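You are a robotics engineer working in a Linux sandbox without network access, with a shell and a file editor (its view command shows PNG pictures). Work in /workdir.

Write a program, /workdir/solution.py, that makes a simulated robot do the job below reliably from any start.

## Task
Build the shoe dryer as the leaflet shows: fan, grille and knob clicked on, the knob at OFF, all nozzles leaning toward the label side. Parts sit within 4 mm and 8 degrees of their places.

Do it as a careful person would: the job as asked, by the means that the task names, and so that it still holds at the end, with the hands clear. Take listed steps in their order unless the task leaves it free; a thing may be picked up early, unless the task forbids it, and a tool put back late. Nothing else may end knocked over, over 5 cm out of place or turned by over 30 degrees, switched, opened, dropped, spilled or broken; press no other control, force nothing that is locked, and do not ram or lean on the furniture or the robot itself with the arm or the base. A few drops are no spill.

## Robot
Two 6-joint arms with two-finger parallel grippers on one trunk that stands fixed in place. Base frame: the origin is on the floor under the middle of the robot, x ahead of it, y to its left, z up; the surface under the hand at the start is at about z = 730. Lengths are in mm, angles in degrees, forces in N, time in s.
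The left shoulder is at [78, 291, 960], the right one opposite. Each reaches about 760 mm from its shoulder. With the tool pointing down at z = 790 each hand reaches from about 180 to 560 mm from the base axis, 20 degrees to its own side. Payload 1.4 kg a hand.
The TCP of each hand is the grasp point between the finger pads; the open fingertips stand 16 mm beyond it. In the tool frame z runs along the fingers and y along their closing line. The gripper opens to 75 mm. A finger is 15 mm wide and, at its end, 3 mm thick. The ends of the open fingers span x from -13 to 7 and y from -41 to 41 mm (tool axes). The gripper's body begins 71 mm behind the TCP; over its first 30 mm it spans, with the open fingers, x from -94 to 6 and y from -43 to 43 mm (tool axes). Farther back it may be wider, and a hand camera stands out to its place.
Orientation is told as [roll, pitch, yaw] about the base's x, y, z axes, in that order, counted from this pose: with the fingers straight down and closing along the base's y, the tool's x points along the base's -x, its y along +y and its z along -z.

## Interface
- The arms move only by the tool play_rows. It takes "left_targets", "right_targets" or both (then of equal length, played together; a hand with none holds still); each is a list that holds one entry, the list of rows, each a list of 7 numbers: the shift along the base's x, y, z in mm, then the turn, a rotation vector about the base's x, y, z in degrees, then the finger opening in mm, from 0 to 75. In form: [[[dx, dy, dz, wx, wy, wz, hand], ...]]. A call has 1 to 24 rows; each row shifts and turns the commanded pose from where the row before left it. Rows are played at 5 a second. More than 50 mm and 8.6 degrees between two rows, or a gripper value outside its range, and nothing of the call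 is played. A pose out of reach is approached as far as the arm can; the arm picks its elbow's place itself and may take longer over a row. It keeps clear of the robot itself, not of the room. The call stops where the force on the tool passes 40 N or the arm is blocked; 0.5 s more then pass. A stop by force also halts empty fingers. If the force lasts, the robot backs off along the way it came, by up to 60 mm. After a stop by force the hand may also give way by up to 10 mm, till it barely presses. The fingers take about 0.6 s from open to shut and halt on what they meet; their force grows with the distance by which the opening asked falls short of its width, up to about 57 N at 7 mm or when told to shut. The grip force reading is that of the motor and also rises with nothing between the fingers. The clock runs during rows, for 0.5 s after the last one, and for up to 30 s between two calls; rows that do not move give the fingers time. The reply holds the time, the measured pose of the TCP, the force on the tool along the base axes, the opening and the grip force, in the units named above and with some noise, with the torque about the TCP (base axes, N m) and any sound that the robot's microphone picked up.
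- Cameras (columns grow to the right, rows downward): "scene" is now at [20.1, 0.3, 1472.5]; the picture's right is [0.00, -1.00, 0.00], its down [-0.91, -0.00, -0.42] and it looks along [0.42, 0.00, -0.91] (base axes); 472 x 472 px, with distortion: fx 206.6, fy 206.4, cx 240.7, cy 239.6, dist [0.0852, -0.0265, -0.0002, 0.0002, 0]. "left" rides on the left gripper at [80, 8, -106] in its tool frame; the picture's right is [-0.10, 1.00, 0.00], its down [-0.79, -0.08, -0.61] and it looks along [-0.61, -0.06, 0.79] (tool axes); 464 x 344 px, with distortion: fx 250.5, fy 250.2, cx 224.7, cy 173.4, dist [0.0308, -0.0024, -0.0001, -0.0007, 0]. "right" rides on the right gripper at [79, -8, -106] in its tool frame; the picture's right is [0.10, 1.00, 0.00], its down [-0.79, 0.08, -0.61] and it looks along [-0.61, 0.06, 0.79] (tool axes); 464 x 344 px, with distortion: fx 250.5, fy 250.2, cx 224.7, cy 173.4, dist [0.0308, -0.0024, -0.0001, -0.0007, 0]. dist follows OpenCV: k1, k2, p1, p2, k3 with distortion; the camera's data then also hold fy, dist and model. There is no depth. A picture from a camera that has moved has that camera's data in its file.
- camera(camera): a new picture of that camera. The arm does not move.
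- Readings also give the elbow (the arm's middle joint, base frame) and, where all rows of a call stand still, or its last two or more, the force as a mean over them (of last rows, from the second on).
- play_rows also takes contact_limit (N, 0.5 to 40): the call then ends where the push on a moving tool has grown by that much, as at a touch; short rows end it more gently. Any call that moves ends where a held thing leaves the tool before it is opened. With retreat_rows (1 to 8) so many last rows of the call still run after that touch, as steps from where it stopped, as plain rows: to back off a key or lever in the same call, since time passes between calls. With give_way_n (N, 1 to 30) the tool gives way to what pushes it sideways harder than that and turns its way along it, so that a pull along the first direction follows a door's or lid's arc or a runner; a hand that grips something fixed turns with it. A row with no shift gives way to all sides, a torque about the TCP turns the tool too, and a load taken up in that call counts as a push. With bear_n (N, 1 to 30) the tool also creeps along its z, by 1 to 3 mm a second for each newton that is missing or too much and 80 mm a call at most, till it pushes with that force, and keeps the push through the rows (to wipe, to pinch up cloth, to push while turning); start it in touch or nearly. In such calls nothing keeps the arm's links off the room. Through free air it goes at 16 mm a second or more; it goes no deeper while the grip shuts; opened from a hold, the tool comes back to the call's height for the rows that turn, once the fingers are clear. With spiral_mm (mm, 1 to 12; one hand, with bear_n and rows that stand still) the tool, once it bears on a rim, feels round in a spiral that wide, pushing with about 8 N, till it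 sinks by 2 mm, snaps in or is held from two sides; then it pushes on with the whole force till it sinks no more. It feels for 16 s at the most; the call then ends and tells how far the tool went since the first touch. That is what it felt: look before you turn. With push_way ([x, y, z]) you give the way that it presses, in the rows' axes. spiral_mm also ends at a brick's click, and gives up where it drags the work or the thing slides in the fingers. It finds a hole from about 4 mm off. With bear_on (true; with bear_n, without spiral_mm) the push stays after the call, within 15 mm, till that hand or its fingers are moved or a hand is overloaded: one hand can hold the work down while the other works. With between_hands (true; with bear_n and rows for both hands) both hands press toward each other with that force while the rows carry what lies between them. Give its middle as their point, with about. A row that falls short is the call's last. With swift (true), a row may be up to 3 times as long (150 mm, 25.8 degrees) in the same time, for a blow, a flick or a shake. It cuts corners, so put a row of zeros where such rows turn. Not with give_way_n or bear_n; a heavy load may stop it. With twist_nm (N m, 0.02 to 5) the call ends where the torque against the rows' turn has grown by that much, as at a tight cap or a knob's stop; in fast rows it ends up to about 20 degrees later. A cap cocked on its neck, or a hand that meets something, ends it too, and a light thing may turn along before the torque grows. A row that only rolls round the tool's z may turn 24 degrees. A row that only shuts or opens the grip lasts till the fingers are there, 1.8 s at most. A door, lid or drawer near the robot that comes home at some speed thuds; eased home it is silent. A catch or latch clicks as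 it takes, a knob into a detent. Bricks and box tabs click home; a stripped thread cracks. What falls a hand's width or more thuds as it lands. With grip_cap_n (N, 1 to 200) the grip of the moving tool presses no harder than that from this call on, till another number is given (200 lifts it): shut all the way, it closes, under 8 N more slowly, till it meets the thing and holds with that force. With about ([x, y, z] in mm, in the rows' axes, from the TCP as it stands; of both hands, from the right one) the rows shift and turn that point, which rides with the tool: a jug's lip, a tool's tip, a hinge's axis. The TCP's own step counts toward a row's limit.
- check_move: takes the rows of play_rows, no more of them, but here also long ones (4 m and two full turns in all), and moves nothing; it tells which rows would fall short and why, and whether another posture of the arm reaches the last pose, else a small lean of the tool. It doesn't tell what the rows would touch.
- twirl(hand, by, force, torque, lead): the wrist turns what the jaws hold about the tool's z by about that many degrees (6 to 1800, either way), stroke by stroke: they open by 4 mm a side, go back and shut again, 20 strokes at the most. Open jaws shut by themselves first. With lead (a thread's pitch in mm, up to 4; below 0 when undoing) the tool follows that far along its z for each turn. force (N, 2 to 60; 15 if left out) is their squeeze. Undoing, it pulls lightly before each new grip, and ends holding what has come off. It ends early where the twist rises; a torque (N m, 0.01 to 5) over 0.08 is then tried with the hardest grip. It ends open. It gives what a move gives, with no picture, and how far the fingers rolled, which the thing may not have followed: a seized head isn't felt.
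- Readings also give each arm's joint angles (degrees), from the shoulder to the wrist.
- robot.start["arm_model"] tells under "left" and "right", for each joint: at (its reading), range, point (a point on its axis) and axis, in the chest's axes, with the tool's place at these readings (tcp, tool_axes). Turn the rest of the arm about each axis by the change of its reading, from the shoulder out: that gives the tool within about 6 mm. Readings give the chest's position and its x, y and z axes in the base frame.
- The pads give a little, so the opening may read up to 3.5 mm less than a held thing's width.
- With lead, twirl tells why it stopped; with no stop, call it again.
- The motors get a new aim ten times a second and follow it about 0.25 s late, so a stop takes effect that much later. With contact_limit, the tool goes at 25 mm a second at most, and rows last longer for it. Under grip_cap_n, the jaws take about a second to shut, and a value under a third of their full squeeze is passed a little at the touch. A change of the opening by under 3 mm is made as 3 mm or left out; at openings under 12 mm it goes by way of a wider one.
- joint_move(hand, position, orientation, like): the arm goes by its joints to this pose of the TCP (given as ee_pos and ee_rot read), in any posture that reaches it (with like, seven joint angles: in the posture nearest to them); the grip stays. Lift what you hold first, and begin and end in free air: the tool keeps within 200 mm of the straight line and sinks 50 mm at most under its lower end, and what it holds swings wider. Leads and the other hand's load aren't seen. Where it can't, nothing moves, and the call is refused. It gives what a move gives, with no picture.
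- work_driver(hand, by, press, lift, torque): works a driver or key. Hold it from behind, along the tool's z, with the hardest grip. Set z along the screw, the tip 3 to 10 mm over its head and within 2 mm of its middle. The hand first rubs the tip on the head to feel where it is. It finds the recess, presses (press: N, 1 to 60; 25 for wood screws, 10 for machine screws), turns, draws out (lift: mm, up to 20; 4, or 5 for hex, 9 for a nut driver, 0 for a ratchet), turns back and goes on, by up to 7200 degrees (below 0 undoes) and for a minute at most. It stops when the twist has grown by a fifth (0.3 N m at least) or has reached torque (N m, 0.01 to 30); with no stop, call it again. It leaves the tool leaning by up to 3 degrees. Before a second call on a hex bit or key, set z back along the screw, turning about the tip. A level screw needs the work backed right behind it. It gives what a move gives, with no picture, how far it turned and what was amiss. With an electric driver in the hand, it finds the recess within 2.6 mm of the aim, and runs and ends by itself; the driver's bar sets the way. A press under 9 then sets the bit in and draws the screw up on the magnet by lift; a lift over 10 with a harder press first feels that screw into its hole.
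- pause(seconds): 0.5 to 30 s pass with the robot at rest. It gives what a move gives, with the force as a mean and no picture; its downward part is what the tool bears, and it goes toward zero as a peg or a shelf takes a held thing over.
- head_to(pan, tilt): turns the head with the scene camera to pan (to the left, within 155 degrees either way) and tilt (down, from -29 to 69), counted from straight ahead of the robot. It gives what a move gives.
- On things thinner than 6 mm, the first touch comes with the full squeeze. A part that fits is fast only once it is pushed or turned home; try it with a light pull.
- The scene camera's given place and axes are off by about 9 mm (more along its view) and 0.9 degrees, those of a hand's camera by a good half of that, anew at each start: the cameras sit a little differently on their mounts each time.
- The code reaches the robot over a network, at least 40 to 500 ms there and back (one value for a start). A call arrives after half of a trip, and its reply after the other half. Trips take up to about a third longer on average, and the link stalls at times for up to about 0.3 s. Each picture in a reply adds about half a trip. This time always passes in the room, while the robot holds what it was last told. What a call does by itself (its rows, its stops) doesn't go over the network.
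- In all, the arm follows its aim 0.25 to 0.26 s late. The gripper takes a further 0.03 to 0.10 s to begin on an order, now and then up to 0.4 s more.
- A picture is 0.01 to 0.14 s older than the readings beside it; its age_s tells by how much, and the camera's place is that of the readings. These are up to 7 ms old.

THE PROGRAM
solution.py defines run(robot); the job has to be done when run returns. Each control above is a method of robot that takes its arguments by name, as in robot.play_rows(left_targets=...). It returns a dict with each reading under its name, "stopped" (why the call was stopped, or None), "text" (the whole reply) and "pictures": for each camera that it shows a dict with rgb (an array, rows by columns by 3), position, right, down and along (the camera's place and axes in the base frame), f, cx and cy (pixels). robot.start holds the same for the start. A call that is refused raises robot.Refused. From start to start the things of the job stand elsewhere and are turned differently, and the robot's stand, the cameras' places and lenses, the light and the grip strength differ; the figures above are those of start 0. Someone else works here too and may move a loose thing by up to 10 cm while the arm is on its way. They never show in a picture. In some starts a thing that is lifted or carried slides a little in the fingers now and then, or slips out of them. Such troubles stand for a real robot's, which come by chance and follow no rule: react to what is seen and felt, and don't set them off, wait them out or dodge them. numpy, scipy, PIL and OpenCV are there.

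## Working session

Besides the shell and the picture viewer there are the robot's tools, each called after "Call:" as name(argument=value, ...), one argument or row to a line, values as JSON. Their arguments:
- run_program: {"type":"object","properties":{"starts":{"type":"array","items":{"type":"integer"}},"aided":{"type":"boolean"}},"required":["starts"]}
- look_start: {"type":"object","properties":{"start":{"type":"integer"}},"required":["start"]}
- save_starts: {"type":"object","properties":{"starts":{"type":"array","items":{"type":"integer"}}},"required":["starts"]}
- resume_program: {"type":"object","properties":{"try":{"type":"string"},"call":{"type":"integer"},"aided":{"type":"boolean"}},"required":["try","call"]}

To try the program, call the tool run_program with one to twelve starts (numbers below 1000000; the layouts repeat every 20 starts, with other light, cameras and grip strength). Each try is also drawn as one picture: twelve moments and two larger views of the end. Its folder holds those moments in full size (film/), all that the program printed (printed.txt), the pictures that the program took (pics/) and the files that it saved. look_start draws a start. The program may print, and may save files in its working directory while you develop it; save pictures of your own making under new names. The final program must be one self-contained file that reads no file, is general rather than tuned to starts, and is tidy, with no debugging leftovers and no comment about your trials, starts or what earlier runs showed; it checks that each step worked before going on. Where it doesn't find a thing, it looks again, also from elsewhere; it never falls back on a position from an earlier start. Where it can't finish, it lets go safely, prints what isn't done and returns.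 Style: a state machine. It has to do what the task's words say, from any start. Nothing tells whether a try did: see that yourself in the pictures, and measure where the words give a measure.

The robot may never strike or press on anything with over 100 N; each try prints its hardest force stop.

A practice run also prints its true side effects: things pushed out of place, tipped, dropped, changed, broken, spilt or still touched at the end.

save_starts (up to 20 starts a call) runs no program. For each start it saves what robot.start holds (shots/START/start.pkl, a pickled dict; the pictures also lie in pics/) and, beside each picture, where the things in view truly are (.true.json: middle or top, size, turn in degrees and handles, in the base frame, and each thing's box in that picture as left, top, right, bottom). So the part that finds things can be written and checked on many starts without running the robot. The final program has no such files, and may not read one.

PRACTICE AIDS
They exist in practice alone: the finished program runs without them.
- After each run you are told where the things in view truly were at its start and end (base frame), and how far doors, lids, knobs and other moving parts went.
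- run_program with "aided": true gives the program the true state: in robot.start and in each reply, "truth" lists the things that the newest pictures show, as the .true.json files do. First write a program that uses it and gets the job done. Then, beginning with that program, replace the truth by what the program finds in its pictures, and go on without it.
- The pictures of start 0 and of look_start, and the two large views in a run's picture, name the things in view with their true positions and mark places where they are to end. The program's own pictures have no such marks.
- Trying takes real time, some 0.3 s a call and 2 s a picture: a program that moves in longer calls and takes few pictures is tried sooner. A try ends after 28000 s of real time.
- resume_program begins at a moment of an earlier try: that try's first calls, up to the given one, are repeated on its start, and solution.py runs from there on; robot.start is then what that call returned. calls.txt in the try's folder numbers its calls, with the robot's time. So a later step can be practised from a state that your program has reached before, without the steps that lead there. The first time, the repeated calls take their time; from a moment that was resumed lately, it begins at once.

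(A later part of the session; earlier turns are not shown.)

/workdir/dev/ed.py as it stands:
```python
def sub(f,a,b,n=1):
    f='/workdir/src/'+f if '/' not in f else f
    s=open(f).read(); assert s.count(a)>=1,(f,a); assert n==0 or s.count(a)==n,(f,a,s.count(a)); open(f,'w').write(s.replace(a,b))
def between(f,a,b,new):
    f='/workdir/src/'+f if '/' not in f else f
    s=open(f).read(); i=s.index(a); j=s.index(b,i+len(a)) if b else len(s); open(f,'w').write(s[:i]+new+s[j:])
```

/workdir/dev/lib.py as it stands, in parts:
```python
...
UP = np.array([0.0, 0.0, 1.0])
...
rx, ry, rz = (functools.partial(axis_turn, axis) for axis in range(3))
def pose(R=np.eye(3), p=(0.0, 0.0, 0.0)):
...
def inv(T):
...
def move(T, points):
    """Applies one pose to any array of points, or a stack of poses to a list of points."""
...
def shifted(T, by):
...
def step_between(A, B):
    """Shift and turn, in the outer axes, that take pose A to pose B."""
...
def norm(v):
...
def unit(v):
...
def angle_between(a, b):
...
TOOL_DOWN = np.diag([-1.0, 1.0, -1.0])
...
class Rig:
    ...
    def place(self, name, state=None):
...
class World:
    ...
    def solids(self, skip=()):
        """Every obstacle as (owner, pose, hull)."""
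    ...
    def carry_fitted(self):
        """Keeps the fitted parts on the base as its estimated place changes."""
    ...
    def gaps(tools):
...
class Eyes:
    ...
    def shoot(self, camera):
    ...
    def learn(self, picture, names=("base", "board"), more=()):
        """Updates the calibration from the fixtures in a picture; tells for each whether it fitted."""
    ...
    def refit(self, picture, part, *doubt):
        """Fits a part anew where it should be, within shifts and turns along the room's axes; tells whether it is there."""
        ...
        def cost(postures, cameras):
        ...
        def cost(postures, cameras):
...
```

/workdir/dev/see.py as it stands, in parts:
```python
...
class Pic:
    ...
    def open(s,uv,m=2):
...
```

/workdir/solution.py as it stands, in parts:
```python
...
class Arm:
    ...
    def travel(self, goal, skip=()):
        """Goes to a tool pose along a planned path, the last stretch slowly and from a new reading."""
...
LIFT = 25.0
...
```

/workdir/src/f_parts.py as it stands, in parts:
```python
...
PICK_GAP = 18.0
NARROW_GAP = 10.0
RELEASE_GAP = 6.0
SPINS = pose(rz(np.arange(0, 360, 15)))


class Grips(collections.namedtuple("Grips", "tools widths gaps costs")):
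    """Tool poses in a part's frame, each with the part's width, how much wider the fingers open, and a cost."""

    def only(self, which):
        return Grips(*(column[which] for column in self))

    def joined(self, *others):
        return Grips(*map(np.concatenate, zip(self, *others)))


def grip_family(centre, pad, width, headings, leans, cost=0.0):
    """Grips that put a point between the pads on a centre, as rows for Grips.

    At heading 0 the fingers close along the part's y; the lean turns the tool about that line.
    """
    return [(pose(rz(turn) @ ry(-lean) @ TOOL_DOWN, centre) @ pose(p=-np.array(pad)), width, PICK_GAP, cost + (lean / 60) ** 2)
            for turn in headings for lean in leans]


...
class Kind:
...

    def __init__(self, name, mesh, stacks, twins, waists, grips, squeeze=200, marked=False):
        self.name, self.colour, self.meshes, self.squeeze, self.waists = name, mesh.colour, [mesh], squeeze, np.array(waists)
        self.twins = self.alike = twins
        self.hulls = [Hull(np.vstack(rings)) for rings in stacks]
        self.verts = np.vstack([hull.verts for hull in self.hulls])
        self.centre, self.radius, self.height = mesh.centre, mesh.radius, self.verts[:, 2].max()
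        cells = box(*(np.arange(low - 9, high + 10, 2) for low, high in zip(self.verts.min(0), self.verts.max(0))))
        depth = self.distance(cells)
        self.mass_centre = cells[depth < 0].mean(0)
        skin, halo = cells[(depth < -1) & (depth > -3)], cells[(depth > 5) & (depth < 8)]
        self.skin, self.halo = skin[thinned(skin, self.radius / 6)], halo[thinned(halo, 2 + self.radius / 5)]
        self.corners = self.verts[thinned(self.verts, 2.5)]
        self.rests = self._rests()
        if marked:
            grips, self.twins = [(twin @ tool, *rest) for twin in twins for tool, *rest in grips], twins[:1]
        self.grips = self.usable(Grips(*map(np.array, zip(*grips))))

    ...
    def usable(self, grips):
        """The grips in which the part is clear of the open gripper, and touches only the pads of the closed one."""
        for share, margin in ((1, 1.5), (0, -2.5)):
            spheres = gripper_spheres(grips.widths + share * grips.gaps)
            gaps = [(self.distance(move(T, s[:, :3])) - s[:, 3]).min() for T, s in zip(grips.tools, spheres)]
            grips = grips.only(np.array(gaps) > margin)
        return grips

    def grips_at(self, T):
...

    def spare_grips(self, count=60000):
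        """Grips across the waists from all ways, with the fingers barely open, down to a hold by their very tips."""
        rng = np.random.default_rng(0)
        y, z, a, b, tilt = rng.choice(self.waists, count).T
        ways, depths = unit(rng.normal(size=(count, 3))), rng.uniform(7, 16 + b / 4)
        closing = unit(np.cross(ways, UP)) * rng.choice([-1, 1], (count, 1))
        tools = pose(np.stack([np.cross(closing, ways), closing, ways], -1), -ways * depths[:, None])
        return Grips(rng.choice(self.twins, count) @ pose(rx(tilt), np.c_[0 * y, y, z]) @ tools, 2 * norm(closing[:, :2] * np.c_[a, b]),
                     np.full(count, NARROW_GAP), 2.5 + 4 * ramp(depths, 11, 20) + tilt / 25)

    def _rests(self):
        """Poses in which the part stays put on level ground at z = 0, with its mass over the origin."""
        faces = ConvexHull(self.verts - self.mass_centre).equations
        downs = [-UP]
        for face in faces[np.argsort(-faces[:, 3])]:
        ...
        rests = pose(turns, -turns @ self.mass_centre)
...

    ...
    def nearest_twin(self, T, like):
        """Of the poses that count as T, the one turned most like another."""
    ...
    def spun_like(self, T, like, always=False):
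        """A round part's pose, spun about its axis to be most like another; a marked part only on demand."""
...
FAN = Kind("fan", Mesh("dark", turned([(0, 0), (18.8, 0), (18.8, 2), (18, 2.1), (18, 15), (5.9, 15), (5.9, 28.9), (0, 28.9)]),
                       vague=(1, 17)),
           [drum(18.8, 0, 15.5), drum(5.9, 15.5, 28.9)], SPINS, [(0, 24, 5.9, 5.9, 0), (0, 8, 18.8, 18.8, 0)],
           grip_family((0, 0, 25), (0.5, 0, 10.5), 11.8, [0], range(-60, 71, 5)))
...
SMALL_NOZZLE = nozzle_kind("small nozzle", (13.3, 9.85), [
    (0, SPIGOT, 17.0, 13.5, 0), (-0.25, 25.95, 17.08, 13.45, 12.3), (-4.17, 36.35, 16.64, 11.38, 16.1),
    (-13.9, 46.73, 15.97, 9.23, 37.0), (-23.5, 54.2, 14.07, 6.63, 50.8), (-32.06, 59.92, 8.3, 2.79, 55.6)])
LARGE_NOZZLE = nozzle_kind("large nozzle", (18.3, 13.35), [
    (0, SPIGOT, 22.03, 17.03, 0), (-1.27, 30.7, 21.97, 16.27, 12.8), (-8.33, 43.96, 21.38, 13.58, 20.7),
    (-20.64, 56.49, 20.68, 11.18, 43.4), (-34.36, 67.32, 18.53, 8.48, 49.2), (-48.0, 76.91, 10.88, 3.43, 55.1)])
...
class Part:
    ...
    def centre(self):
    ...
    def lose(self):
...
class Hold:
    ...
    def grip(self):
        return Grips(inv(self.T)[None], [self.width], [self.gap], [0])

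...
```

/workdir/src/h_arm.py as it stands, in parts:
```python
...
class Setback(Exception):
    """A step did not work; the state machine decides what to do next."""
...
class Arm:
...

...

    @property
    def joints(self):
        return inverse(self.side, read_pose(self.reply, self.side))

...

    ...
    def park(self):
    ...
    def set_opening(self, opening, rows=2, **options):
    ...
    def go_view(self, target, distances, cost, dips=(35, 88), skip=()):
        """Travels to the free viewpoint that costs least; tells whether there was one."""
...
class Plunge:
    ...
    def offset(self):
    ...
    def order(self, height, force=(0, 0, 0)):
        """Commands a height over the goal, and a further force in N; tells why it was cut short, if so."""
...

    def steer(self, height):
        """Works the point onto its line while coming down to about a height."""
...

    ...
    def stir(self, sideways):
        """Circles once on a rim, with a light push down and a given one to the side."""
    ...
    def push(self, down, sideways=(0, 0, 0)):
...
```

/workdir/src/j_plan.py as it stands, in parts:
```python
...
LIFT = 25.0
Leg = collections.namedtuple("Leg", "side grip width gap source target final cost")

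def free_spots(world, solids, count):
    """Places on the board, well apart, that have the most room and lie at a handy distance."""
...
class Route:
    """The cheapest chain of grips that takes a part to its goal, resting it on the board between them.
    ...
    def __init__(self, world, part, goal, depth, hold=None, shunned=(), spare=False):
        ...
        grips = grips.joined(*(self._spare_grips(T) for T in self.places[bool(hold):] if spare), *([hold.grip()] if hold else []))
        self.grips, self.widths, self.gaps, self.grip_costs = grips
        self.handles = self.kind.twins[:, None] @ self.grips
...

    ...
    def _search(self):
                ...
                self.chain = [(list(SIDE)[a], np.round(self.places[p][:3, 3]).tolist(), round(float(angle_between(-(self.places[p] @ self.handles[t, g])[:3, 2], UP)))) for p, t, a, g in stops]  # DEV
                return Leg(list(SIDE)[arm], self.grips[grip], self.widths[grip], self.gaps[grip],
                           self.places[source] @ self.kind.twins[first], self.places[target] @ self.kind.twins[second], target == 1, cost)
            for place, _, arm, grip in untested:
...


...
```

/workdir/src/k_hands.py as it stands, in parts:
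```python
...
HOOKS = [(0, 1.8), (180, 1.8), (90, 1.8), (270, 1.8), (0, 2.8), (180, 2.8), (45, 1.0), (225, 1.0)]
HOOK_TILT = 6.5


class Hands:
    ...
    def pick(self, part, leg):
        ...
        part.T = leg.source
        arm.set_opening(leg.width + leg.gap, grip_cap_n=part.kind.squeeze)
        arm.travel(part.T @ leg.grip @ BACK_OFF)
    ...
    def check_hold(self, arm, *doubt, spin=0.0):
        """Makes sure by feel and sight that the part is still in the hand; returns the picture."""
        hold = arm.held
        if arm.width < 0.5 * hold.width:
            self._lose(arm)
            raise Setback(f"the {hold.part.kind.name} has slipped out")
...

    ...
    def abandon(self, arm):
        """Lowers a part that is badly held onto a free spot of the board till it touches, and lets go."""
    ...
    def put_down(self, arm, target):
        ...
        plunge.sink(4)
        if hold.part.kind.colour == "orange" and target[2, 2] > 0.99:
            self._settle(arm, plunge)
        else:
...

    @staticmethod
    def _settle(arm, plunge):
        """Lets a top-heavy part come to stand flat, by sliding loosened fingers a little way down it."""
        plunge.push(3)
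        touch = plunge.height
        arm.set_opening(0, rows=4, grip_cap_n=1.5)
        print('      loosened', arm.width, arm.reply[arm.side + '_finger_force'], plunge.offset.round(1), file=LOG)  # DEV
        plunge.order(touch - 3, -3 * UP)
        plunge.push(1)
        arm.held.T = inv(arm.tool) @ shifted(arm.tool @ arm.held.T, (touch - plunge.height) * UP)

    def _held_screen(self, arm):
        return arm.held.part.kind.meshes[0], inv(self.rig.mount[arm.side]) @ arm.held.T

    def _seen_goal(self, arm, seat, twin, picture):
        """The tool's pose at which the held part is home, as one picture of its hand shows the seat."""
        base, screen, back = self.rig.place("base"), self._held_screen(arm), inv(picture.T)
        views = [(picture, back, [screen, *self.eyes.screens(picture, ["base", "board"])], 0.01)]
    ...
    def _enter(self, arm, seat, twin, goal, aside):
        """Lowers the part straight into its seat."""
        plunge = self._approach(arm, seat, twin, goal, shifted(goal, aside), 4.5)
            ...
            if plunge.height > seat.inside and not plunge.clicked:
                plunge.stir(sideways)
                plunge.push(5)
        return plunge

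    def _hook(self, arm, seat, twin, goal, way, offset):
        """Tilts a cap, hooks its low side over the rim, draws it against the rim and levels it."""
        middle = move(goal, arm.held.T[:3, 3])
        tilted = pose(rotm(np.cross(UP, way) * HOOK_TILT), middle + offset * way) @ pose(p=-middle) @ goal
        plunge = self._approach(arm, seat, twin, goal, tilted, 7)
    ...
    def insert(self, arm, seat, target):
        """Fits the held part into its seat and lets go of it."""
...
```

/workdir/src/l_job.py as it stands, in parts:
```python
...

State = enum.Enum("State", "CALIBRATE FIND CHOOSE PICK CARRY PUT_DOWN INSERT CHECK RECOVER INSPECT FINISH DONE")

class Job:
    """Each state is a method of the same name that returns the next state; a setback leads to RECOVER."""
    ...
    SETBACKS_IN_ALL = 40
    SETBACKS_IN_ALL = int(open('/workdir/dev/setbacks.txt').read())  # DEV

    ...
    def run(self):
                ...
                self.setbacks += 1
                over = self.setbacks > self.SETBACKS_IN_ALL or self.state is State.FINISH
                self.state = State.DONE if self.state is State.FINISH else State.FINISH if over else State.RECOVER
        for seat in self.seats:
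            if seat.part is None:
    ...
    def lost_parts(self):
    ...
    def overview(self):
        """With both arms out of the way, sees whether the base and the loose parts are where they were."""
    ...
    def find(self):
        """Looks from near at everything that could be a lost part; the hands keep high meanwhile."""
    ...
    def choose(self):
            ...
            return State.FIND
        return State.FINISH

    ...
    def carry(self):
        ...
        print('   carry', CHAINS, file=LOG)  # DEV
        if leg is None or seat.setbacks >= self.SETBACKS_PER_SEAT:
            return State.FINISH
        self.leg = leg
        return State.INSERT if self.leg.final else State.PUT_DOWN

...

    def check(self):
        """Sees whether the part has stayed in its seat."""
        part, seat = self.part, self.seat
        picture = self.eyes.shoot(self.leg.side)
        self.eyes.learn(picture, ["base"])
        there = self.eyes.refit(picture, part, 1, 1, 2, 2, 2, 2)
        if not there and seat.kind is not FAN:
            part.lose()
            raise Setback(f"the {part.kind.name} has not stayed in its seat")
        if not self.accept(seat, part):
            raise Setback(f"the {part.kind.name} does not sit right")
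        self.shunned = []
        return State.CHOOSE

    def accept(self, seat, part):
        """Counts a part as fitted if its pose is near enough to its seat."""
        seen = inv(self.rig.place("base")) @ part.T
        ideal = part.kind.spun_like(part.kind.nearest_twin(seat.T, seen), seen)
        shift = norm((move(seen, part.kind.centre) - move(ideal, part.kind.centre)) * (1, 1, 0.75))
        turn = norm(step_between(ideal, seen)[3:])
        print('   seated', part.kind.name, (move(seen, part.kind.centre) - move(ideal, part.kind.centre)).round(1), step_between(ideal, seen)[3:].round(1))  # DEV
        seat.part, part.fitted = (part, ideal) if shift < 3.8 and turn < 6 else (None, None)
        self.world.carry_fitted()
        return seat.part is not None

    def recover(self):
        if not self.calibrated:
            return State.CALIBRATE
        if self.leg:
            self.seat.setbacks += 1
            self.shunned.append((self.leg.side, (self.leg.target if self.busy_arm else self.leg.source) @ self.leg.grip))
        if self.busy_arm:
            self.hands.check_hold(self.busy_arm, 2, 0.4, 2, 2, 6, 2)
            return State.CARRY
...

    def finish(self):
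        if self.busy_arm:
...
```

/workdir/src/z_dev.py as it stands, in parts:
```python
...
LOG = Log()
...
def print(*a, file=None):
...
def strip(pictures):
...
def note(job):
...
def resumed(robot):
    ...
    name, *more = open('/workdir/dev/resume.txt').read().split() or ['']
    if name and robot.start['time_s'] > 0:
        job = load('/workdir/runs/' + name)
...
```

```bash
cd /workdir && cat > /tmp/e1.py <<'E'
import sys; sys.path.insert(0,'/workdir/dev')
from ed import *
f='f_parts.py'
sub(f,'''"tools widths gaps costs")):
    """Tool poses in a part's frame, each with the part's width, how much wider the fingers open, and a cost."""''',
'''"tools widths gaps squeezes costs")):
    """Tool poses in a part's frame, each with the part's width, how much wider the fingers open, their force and a cost."""''')
sub(f,'''RELEASE_GAP = 6.0
''','''RELEASE_GAP = 6.0
FULL_SQUEEZE = 200.0
''')
sub(f,'''    return [(pose(rz(turn) @ ry(-lean) @ TOOL_DOWN, centre) @ pose(p=-np.array(pad)), width, PICK_GAP, cost + (lean / 60) ** 2)
            for turn in headings for lean in leans]''','''    return [(pose(rz(turn) @ ry(-lean) @ TOOL_DOWN, centre) @ pose(p=-np.array(pad)), width, PICK_GAP, FULL_SQUEEZE,
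             cost + (lean / 60) ** 2) for turn in headings for lean in leans]''')
sub(f,'grips, squeeze=200, marked','grips, squeeze=FULL_SQUEEZE, marked')
sub(f,'''            grips = grips.only(np.array(gaps) > margin)
        return grips
''','''            grips = grips.only(np.array(gaps) > margin)
        return grips._replace(squeezes=np.minimum(grips.squeezes, self.squeeze))
''')
between(f,'    def spare_grips(','    def _rests(','''    def spare_grips(self, count=90000):
        """Grips across the waists from all ways, with the fingers barely open, down to a hold by their very tips.

        An oval gripped askew wants to turn, and one that bulges beyond the fingertips wants to pop out.
        """
        rng = np.random.default_rng(0)
        y, z, a, b, tilt = rng.choice(self.waists, count).T
        ways, depths = unit(rng.normal(size=(count, 3))), rng.uniform(7, 16 + b / 4)
        closing = unit(np.cross(ways, UP)) * rng.choice([-1, 1], (count, 1))
        tools = pose(np.stack([np.cross(closing, ways), closing, ways], -1), -ways * depths[:, None])
        half = norm(closing[:, :2] * np.c_[a, b])
        askew = (a * a - b * b) * abs(closing[:, 0] * closing[:, 1]) / half
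        wedge = sum(np.maximum(depths + 2.5 + way * askew - 16, 0) for way in (1, -1)) * half ** 3 / (a * b) ** 2
        grips = Grips(rng.choice(self.twins, count) @ pose(rx(tilt), np.c_[0 * y, y, z]) @ tools, 2 * half, np.full(count, NARROW_GAP),
                      np.where(wedge > 0.1, 20, FULL_SQUEEZE), 2.5 + 14 * wedge + 10 * askew / half + tilt / 25)
        return grips.only((wedge < 0.85) & (askew < 0.3 * half))

''')
sub(f,'[self.width], [self.gap], [0])','[self.width], [self.gap], [FULL_SQUEEZE], [0])')
f='j_plan.py'
sub(f,'"side grip width gap source','"side grip width gap squeeze source')
sub(f,'self.gaps, self.grip_costs = grips','self.gaps, self.squeezes, self.grip_costs = grips')
sub(f,'self.widths[grip], self.gaps[grip],\n','self.widths[grip], self.gaps[grip], self.squeezes[grip],\n')
f='k_hands.py'
sub(f,'grip_cap_n=part.kind.squeeze','grip_cap_n=float(leg.squeeze)')
between(f,'    @staticmethod\n    def _settle','    def _held_screen','''    @staticmethod
    def _settle(arm, plunge):
        """Lets a top-heavy part come to stand flat, by sliding loosened fingers some way down it."""
        plunge.push(3)
        touch, load = plunge.height, 3
        arm.set_opening(0, rows=4, grip_cap_n=1.5)
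        print('      loosened', arm.width, arm.reply[arm.side + '_finger_force'], plunge.offset.round(1), file=LOG)  # DEV
        while load < 12 and plunge.height > touch - 6:
            before = plunge.height
            if plunge.order(before - 2, -load * UP):
                break
            load += 1.5 * (plunge.height > before - 1)
        if UNLOAD[0]:  # DEV
            plunge.push(1)  # DEV
        arm.held.T = inv(arm.tool) @ shifted(arm.tool @ arm.held.T, (touch - plunge.height) * UP)

''')
sub(f,'HOOK_TILT = 6.5\n','HOOK_TILT = 6.5\nUNLOAD = [False]  # DEV\n')
sub(f,'''        if hold.part.kind.colour == "orange" and target[2, 2] > 0.99:
''','''        if hold.part.kind.colour == "orange" and target[2, 2] > 0.99 and move(inv(hold.T), (0, 0, 9))[1] > -6:
''')
sub(f,'''                plunge.stir(sideways)
                plunge.push(5)
        return plunge
''','''                plunge.stir(sideways)
                plunge.push(5)
        for turn in (5, -10, 15, -20) if len(seat.kind.alike) < len(SPINS) else ():
            if plunge.height > seat.inside:
                plunge.turn_goal(turn)
                plunge.push(7)
        return plunge
''')
sub(f,'"""Lowers the part straight into its seat."""','"""Lowers the part straight into its seat; if it rests on the rim, stirs it, and turns an oval one to and fro."""')
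f='h_arm.py'
sub(f,'''    def steer(self''','''    def turn_goal(self, turn):
        """Turns the goal about the upright line."""
        middle = move(self.goal, self.point)
        self.goal = pose(rz(turn), middle) @ pose(p=-middle) @ self.goal

    def steer(self''')
f='l_job.py'
sub(f,'CHECK RECOVER INSPECT FINISH DONE','CHECK RECOVER INSPECT LET_GO WITHDRAW DONE')
sub(f,'''                over = self.setbacks > self.SETBACKS_IN_ALL or self.state is State.FINISH
                self.state = State.DONE if self.state is State.FINISH else State.FINISH if over else State.RECOVER
''','''                self.state = self.after_setback()
''')
sub(f,'''    @property
    def busy_arm''','''    def after_setback(self):
        if self.setbacks <= self.SETBACKS_IN_ALL:
            return self.state if self.state in (State.LET_GO, State.WITHDRAW) else State.RECOVER
        return State.LET_GO if self.setbacks <= self.SETBACKS_IN_ALL + 5 else State.DONE

    @property
    def busy_arm''')
sub(f,'''        if leg is None or seat.setbacks >= self.SETBACKS_PER_SEAT:
            return State.FINISH
''','''        if leg is None or seat.setbacks >= self.SETBACKS_PER_SEAT:
            self.hands.abandon(arm)
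            raise Setback(f"there is no way on with the {self.part.kind.name} in this grip")
''')
sub(f,'return State.FINISH','return State.LET_GO',0)
between(f,'    def finish(self)','\n\ndef run','''    def let_go(self):
        arm = self.busy_arm
        if arm:
            self.hands.check_hold(arm, 2, 0.4, 2, 2, 6, 2)
            self.hands.abandon(arm)
        return State.WITHDRAW

    def withdraw(self):
        self.park()
        return State.DONE
''')
between(f,'    def check(self)','    def recover','''    def check(self):
        """Sees whether the part has stayed in its seat; in doubt, looks again from farther off."""
        part, seat, arm = self.part, self.seat, self.arms[self.leg.side]
        there = self.look_at_seat(arm, 1, 1, 2, 2, 2, 2) or seat.kind is FAN
        if not (there and self.accept(seat, part)):
            part.T = part.kind.spun_like(self.leg.target, part.T)
            if arm.go_view(part.centre, (200, 300), lambda postures, _: norm(postures - arm.joints), (30, 60), [part, "base"]):
                there = self.look_at_seat(arm, 2, 2, 3, 2, 2, 3)
            if not there:
                part.lose()
                raise Setback(f"the {part.kind.name} has not stayed in its seat")
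            if not self.accept(seat, part):
                raise Setback(f"the {part.kind.name} does not sit right")
        self.shunned = []
        return State.CHOOSE

    def look_at_seat(self, arm, *doubt):
        picture = self.eyes.shoot(arm.side)
        self.eyes.learn(picture, ["base"])
        return self.eyes.refit(picture, self.part, *doubt)

    def accept(self, seat, part):
        """Counts a part as fitted if its pose is near enough to its seat."""
        seen = inv(self.rig.place("base")) @ part.T
        ideal = part.kind.spun_like(part.kind.nearest_twin(seat.T, seen), seen)
        shift = norm((move(seen, part.kind.centre) - move(ideal, part.kind.centre)) * (1, 1, 0.75))
        turn = norm(step_between(ideal, seen)[3:])
        print('   seated', part.kind.name, (move(seen, part.kind.centre) - move(ideal, part.kind.centre)).round(1), step_between(ideal, seen)[3:].round(1))  # DEV
        seat.part, part.fitted = (part, ideal) if shift < 3.8 and turn < 6 else (None, None)
        self.world.carry_fitted()
        return seat.part is not None

''')
f='z_dev.py'
sub(f,'''    if name and robot.start''','''    script = open('/workdir/dev/experiment.txt').read().strip()
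    if script and robot.start['time_s'] == 0:
        job = Job(robot)
        while job.state is not State.CHOOSE:
            note(job)
            job.state = getattr(job, job.state.name.lower())()
        exec(open('/workdir/dev/' + script).read(), dict(globals(), job=job))
        return True
    if name and robot.start''')
E
python3 /tmp/e1.py && cat > dev/x2.py <<'E'
rng = np.random.default_rng(int(job.rig.place('base')[0, 3]))
world, hands = job.world, job.hands
nozzles = [p for p in world.parts if p.kind.colour == 'orange']
pair = [next(p for p in nozzles if p.kind is k) for k in (SMALL_NOZZLE, LARGE_NOZZLE)]
for trial in range(24):
    try:
        job.overview()
        if job.lost_parts():
            while job.find() is State.FIND: pass
        kind = (SMALL_NOZZLE, LARGE_NOZZLE)[trial % 2]
        UNLOAD[0] = bool(trial // 2 % 2)
        tilt = (3.5, -3.5)[trial // 4 % 2]
        legs = []
        for part in sorted((p for p in nozzles if p.kind is kind and p.T is not None), key=lambda p: abs(p.centre[1]))[:1]:
            for spot in free_spots(world, world.solids([part]), 2):
                for yaw in rng.uniform(0, 360) + np.array([0, 120, 240]):
                    r = Route(world, part, pose(rz(yaw), spot), 0)
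                    if r.leg and r.leg.final and move(r.leg.grip, (0, 0, 9))[1] > -6: legs.append((r.leg.cost, part, r.leg))
        if not legs:
            print('no leg', kind.name); continue
        _, part, leg = min(legs, key=lambda l: l[0])
        note(job)
        hands.pick(part, leg)
        arm = job.busy_arm
        pads = move(inv(arm.held.T), (0, 0, 9)).round(0)
        target = leg.target @ pose(rx(tilt))
        hands.put_down(arm, target)
        print('TRIAL', trial, kind.name, 'unload', UNLOAD[0], 'tilt', tilt, 'pads', pads, 'lean', round(float(angle_between(-leg.grip[:3, 2], UP))), 'STANDS' if part.T[2, 2] > .98 and norm(part.T[:3, 3] - target[:3, 3]) < 8 else 'FELL')
    except Setback as e:
        print('TRIAL', trial, kind.name, 'unload', UNLOAD[0], 'tilt', tilt, 'pads', pads if 'pads' in dir() else '', 'setback', e)
        if job.busy_arm:
            hands.abandon(job.busy_arm)
job.park()
E
echo x2.py > dev/experiment.txt; python3 build.py dev; cd dev; C=14 timeout 550 python3 t22.py 6 17 19 9 2>&1 | cut -c1-170 | grep -i "nozzle\|layout\|Error\|Trace"
```

```text
layout 6
layout 17
   large nozzle 128 [(41.2, [('right', [440.0, -511.0, 813.0], 5), ('right', [373.0, -72.0, 823.0], 5), ('left', [373.0, -72.0, 823.0], 65), ('left', [370.0, -87.0, 750.0
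layout 19
   large nozzle 128 [(20.7, [('left', [510.0, 412.0, 813.0], 65), ('left', [370.0, -77.0, 750.0], 3), ('left', [370.0, -77.0, 750.0], 53), ('left', [365.0, -111.0, 740.0]
layout 9
```

```bash
cd /workdir/dev; cat t22.py; C=14 timeout 550 python3 t22.py 17 19 8 13 2>&1 | cut -c1-700
```

```text
from t14 import *
import time,os
KN={'black fan rotor':FAN,'blue air filter':FILTER,'grey fan grille':GRILLE,'black timer knob':KNOB,'short air tube':SHORT_TUBE,'long air tube':LONG_TUBE,'small orange nozzle':SMALL_NOZZLE,'large orange nozzle':LARGE_NOZZLE}
def fake(s):
    rig=Rig(pickle.load(open(f'/workdir/shots/{s%20}/start.pkl','rb')));w=World(rig);w.unknown_below=0;th=truth(s)
    for t in [t for t in truth(s%20+0) if 'board' in t['name']]+th:
        for n in ('base','board'):
            if n in t['name']: rig.put(n,[*t['centre'][:2],t['yaw']])
    rig.put('leaflet',[rig.place('board')[0,3]+260,rig.place('board')[1,3],0])
    for t in th:
        if t['name'] in KN:
            k=KN[t['name']];p=Part(k);r=min(k.rests,key=lambda r:abs(angle_between(r[:3,2],UP)-t['tilt']));T=pose(rz(t['yaw']))@r
            T=shifted(T,t['centre']-move(T,k.centre));v=move(T,k.verts);T[2,3]+=(w.ground(v)-v[:,2]).max();p.T=T;p.tilt=t['tilt'];w.parts.append(p)
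    return w
if __name__=='__main__':
  for s in map(int,sys.argv[1:]):
    w=fake(s);B=w.rig.place('base');print('layout',s)
    for step in leaflet_steps():
        for seat in step:
            c=[p for p in w.parts if p.kind is seat.kind and p.fitted is None]
            if not c: continue
            p=min(c,key=lambda p:abs(p.centre[1]-(B@seat.T)[1,3]));t=time.time();leg=next_leg(w,p,B@seat.T,seat.depth,None,())
            if leg is None or leg.cost>float(os.environ.get('C',7)) or len(CHAINS)>1: print('  ',seat.kind.name,p.tilt,CHAINS,round(time.time()-t,1))
            p.T=B@seat.T;p.fitted=seat.T
layout 17
   knob 85 [None, (17.2, [('left', [310.0, -172.0, 743.0], 53), ('left', [360.0, 170.0, 740.0], 37), ('left', [360.0, 170.0, 740.0], 20), ('left', [493.0, -24.0, 800.0], 20)])] 16.6
   large nozzle 128 [(41.2, [('right', [440.0, -511.0, 813.0], 5), ('right', [373.0, -72.0, 823.0], 5), ('left', [373.0, -72.0, 823.0], 65), ('left', [370.0, -87.0, 750.0], 3), ('left', [370.0, -87.0, 750.0], 43), ('left', [363.0, 119.0, 740.0], 20), ('right', [363.0, 119.0, 740.0], 50), ('right', [580.0, -35.0, 900.0], 50)]), (23.9, [('right', [440.0, -511.0, 813.0], 16), ('right', [360.0, -8.0, 750.0], 49), ('left', [360.0, -8.0, 750.0], 43), ('left', [363.0, 119.0, 740.0], 20), ('right', [363.0, 119.0, 740.0], 50), ('right', [580.0, -35.0, 900.0], 50)])] 14.1
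layout 19
   long tube 90 [None, (16.4, [('left', [753.0, 160.0, 747.0], 29), ('left', [580.0, -75.0, 784.0], 82)])] 8.9
   large nozzle 128 [(20.7, [('left', [510.0, 412.0, 813.0], 65), ('left', [370.0, -77.0, 750.0], 3), ('left', [370.0, -77.0, 750.0], 53), ('left', [365.0, -111.0, 740.0], 10), ('right', [365.0, -111.0, 740.0], 30), ('right', [580.0, -185.0, 900.0], 30)]), (20.7, [('left', [510.0, 412.0, 813.0], 65), ('left', [370.0, -77.0, 750.0], 3), ('left', [370.0, -77.0, 750.0], 53), ('left', [365.0, -111.0, 740.0], 10), ('right', [365.0, -111.0, 740.0], 30), ('right', [580.0, -185.0, 900.0], 30)])] 12.8
layout 8
   small nozzle 0 [None, (13.3, [('left', [397.0, 138.0, 740.0], 0), ('left', [365.0, 125.0, 740.0], 0), ('right', [365.0, 125.0, 740.0], 57), ('right', [653.0, -132.0, 845.0], 57)])] 13.6
   large nozzle 0 [(21.7, [('right', [492.0, -381.0, 740.0], 10), ('right', [368.0, 158.0, 750.0], 53), ('left', [368.0, 158.0, 750.0], 27), ('left', [603.0, -45.0, 900.0], 90)]), (14.2, [('right', [492.0, -381.0, 740.0], 10), ('right', [547.0, -418.0, 740.0], 10), ('right', [547.0, -418.0, 740.0], 56), ('right', [603.0, -45.0, 900.0], 56)])] 12.9
layout 13
   short tube 90 [None, (13.8, [('left', [687.0, 271.0, 743.0], 26), ('left', [495.0, 128.0, 784.0], 78)])] 9.0
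   small nozzle 0 [None, None] 11.4
   large nozzle 70 [None, None] 9.5
   large nozzle 0 [None, (7.6, [('right', [483.0, -395.0, 730.0], 64), ('right', [580.0, -35.0, 900.0], 64)])] 9.2
```

Call:
run_program(
  starts=[4,9],
)

```text
start 4: the program ran to its end; ended at 2089 s after 1383 calls; force stops 0; side effects: none; picture: runs/040_start4/film.png
truly, at the start (base frame, mm): white dryer base middle [492.0, -34.0, 775.0], turned -89.0 degrees; blue air filter middle [337.0, -1.0, 747.0], turned -89.0 degrees; short air tube middle [556.0, 345.0, 777.0], turned -137.0 degrees; small orange nozzle middle [355.0, 118.0, 771.0], turned -169.0 degrees; short air tube middle [574.0, -243.0, 777.0], turned 126.0 degrees; small orange nozzle middle [454.0, -254.0, 771.0], turned -165.0 degrees; long air tube middle [556.0, 222.0, 805.0], turned 140.0 degrees; large orange nozzle middle [453.0, 267.0, 780.0], turned 18.0 degrees; long air tube middle [296.0, -339.0, 805.0], turned 90.0 degrees; large orange nozzle middle [425.0, -418.0, 780.0], turned 151.0 degrees; black fan rotor middle [280.0, 64.0, 754.0], turned -75.0 degrees; grey fan grille middle [271.0, -91.0, 748.0], turned 40.0 degrees; black timer knob middle [306.0, -221.0, 748.0], turned -72.0 degrees; brown work board middle [437.0, -35.0, 744.0], turned -89.0 degrees
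truly, at the end (base frame, mm): white dryer base middle [492.0, -34.0, 775.0], turned -89.0 degrees; blue air filter middle [337.0, -1.0, 747.0], turned -89.0 degrees; short air tube middle [556.0, 345.0, 777.0], turned -137.0 degrees; small orange nozzle middle [341.0, -137.0, 771.0], turned 169.0 degrees; short air tube middle [574.0, -243.0, 777.0], turned 126.0 degrees; small orange nozzle middle [454.0, -254.0, 771.0], turned -165.0 degrees; long air tube middle [556.0, 222.0, 805.0], turned 140.0 degrees; large orange nozzle middle [331.0, 191.0, 780.0], turned 82.0 degrees; long air tube middle [296.0, -339.0, 805.0], turned 90.0 degrees; large orange nozzle middle [425.0, -418.0, 780.0], turned 151.0 degrees; black fan rotor middle [280.0, 64.0, 754.0], turned -75.0 degrees; grey fan grille middle [269.0, -91.0, 747.0], turned 40.0 degrees; black timer knob middle [306.0, -221.0, 748.0], turned -72.0 degrees
TRIAL 0 small nozzle unload False tilt 3.5 pads [-0.  1. 19.] setback the hand met something
TRIAL 1 large nozzle unload False tilt 3.5 pads [ 0. -3. 40.] lean 10 STANDS
TRIAL 2 small nozzle unload True tilt 3.5 pads [ 0. -0. 26.] lean 0 STANDS
TRIAL 3 large nozzle unload True tilt 3.5 pads [-0.  1. 24.] lean 20 STANDS
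TRIAL 4 small nozzle unload False tilt -3.5 pads [-0. -2. 23.] lean 0 STANDS
TRIAL 5 large nozzle unload False tilt -3.5 pads [-0.  2. 23.] lean 10 STANDS
TRIAL 6 small nozzle unload True tilt -3.5 pads [-0. -0. 21.] lean 10 STANDS
TRIAL 7 large nozzle unload True tilt -3.5 pads [-0.  1. 26.] lean 10 STANDS
TRIAL 8 small nozzle unload False tilt 3.5 pads [-0. -0. 21.] lean 10 STANDS
TRIAL 9 large nozzle unload False tilt 3.5 pads [-0.  1. 25.] lean 10 STANDS
TRIAL 10 small nozzle unload True tilt 3.5 pads [-0.  1. 25.] setback the small nozzle is not where it was
TRIAL 11 large nozzle unload True tilt 3.5 pads [-0.  1. 25.] lean 10 STANDS
TRIAL 12 small nozzle unload False tilt -3.5 pads [ 0.  1. 23.] lean 10 STANDS
TRIAL 13 large nozzle unload False tilt -3.5 pads [-0. -0. 24.] lean 20 STANDS
TRIAL 14 small nozzle unload True tilt -3.5 pads [-0. -1. 22.] lean 10 STANDS
TRIAL 15 large nozzle unload True tilt -3.5 pads [-0.  3. 25.] lean 10 STANDS
TRIAL 16 small nozzle unload False tilt 3.5 pads [-0.  1. 20.] lean 10 STANDS
TRIAL 17 large nozzle unload False tilt 3.5 pads [-0.  1. 26.] setback the hand met something
TRIAL 18 small nozzle unload True tilt 3.5 pads [-0. -3. 31.] lean 20 STANDS
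TRIAL 19 large nozzle unload True tilt 3.5 pads [-0.  2. 22.] lean 20 STANDS
TRIAL 20 small nozzle unload False tilt -3.5 pads [-0. -0. 21.] setback the hand met something
TRIAL 21 large nozzle unload False tilt -3.5 pads [-0.  2. 22.] setback the hand met something
TRIAL 22 small nozzle unload True tilt -3.5 pads [ 0. -0. 20.] lean 20 STANDS
TRIAL 23 large nozzle unload True tilt -3.5 pads [-0.  1. 26.] lean 10 STANDS

start 9: the program ran to its end; ended at 1919 s after 1317 calls; force stops 0; side effects: none; picture: runs/040_start9/film.png
truly, at the start (base frame, mm): white dryer base middle [535.0, 20.0, 775.0], turned -90.0 degrees; blue air filter middle [393.0, -132.0, 747.0], turned -28.0 degrees; short air tube middle [550.0, 335.0, 777.0], turned 111.0 degrees; small orange nozzle middle [532.0, 252.0, 771.0], turned 141.0 degrees; short air tube middle [702.0, -270.0, 743.0], turned -82.0 degrees; small orange nozzle middle [481.0, -173.0, 771.0], turned -76.0 degrees; long air tube middle [661.0, 352.0, 795.0], turned -129.0 degrees; large orange nozzle middle [425.0, 325.0, 784.0], turned -180.0 degrees; long air tube middle [371.0, -378.0, 805.0], turned 98.0 degrees; large orange nozzle middle [510.0, -262.0, 780.0], turned -19.0 degrees; black fan rotor middle [346.0, 383.0, 754.0], turned 44.0 degrees; grey fan grille middle [380.0, -32.0, 749.0], turned -90.0 degrees; black timer knob middle [323.0, -140.0, 748.0], turned 35.0 degrees; brown work board middle [480.0, 20.0, 744.0], turned -90.0 degrees
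truly, at the end (base frame, mm): white dryer base middle [535.0, 20.0, 775.0], turned -90.0 degrees; blue air filter middle [393.0, -132.0, 747.0], turned -28.0 degrees; short air tube middle [550.0, 335.0, 777.0], turned 111.0 degrees; small orange nozzle middle [366.0, -204.0, 771.0], turned 133.0 degrees; short air tube middle [702.0, -270.0, 743.0], turned -82.0 degrees; small orange nozzle middle [370.0, -286.0, 771.0], turned 115.0 degrees; long air tube middle [661.0, 352.0, 795.0], turned -129.0 degrees; large orange nozzle middle [425.0, 325.0, 784.0], turned -180.0 degrees; long air tube middle [371.0, -378.0, 805.0], turned 98.0 degrees; large orange nozzle middle [348.0, 79.0, 780.0], turned -123.0 degrees; black fan rotor middle [346.0, 383.0, 754.0], turned 44.0 degrees; grey fan grille middle [380.0, -32.0, 749.0], turned -90.0 degrees; black timer knob middle [323.0, -140.0, 748.0], turned 35.0 degrees
TRIAL 0 small nozzle unload False tilt 3.5 pads [ 0. -0. 22.] setback the hand met something
TRIAL 1 large nozzle unload False tilt 3.5 pads [ 0. -0. 25.] setback the hand met something
TRIAL 2 small nozzle unload True tilt 3.5 pads [ 0. -0. 25.] setback the small nozzle is not where it was
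  gone large nozzle left 1.0 0.24
TRIAL 3 large nozzle unload True tilt 3.5 pads [ 0. -6. 37.] lean 60 STANDS
TRIAL 4 small nozzle unload False tilt -3.5 pads [-0. -3. 32.] lean 40 STANDS
TRIAL 5 large nozzle unload False tilt -3.5 pads [ 0.  2. 25.] lean 40 STANDS
TRIAL 6 small nozzle unload True tilt -3.5 pads [ 0. -1. 32.] lean 20 STANDS
TRIAL 7 large nozzle unload True tilt -3.5 pads [ 0. -1. 26.] lean 10 STANDS
TRIAL 8 small nozzle unload False tilt 3.5 pads [ 0.  0. 23.] setback the small nozzle is not where it was
TRIAL 9 large nozzle unload False tilt 3.5 pads [-0.  1. 24.] setback the hand met something
TRIAL 10 small nozzle unload True tilt 3.5 pads [-0. -2. 33.] lean 40 STANDS
TRIAL 11 large nozzle unload True tilt 3.5 pads [-0. -2. 33.] setback the large nozzle is not where it was
TRIAL 12 small nozzle unload False tilt -3.5 pads [-0. -0. 22.] lean 10 STANDS
TRIAL 13 large nozzle unload False tilt -3.5 pads [-0. -1. 25.] lean 20 STANDS
TRIAL 14 small nozzle unload True tilt -3.5 pads [-0.  2. 23.] lean 0 STANDS
TRIAL 15 large nozzle unload True tilt -3.5 pads [-0. -0. 24.] lean 10 STANDS
TRIAL 16 small nozzle unload False tilt 3.5 pads [-0.  1. 22.] setback the hand met something
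TRIAL 17 large nozzle unload False tilt 3.5 pads [ 0.  2. 24.] lean 10 STANDS
TRIAL 18 small nozzle unload True tilt 3.5 pads [ 0.  0. 21.] lean 10 STANDS
TRIAL 19 large nozzle unload True tilt 3.5 pads [-0.  2. 25.] lean 10 STANDS
TRIAL 20 small nozzle unload False tilt -3.5 pads [-0.  2. 25.] setback the small nozzle is not where it was
TRIAL 21 large nozzle unload False tilt -3.5 pads [-0.  0. 26.] setback the hand met something
TRIAL 22 small nozzle unload True tilt -3.5 pads [-0.  0. 23.] lean 20 STANDS
TRIAL 23 large nozzle unload True tilt -3.5 pads [-0.  1. 24.] lean 0 STANDS
```

```bash
cd /workdir && cat > /tmp/e1.py <<'E'
import sys; sys.path.insert(0,'/workdir/dev')
from ed import *
f='k_hands.py'
sub(f,'UNLOAD = [False]  # DEV\n','')
sub(f,'''        if UNLOAD[0]:  # DEV
            plunge.push(1)  # DEV
''','''        plunge.push(1)
''')
sub(f,'''        if hold.part.kind.colour == "orange" and target[2, 2] > 0.99 and move(inv(hold.T), (0, 0, 9))[1] > -6:
''','''        if top_heavy:
''')
sub(f,'''        hold = arm.held
        arm.travel(shifted(target, LIFT * UP) @ inv(hold.T))
''','''        """Sets the held part down on the board; a nozzle that is to stand comes down on its heel."""
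        hold = arm.held
        top_heavy = hold.part.kind.colour == "orange" and target[2, 2] > 0.99
        target = target @ pose(rx(-2.5 * top_heavy))
        arm.travel(shifted(target, LIFT * UP) @ inv(hold.T))
''')
E
python3 /tmp/e1.py; : > dev/experiment.txt; echo 14 > dev/setbacks.txt; python3 build.py dev
grep -n "top_heavy" solution.py
```

```text
2274:        top_heavy = hold.part.kind.colour == "orange" and target[2, 2] > 0.99
2275:        target = target @ pose(rx(-2.5 * top_heavy))
2284:        if top_heavy:
```

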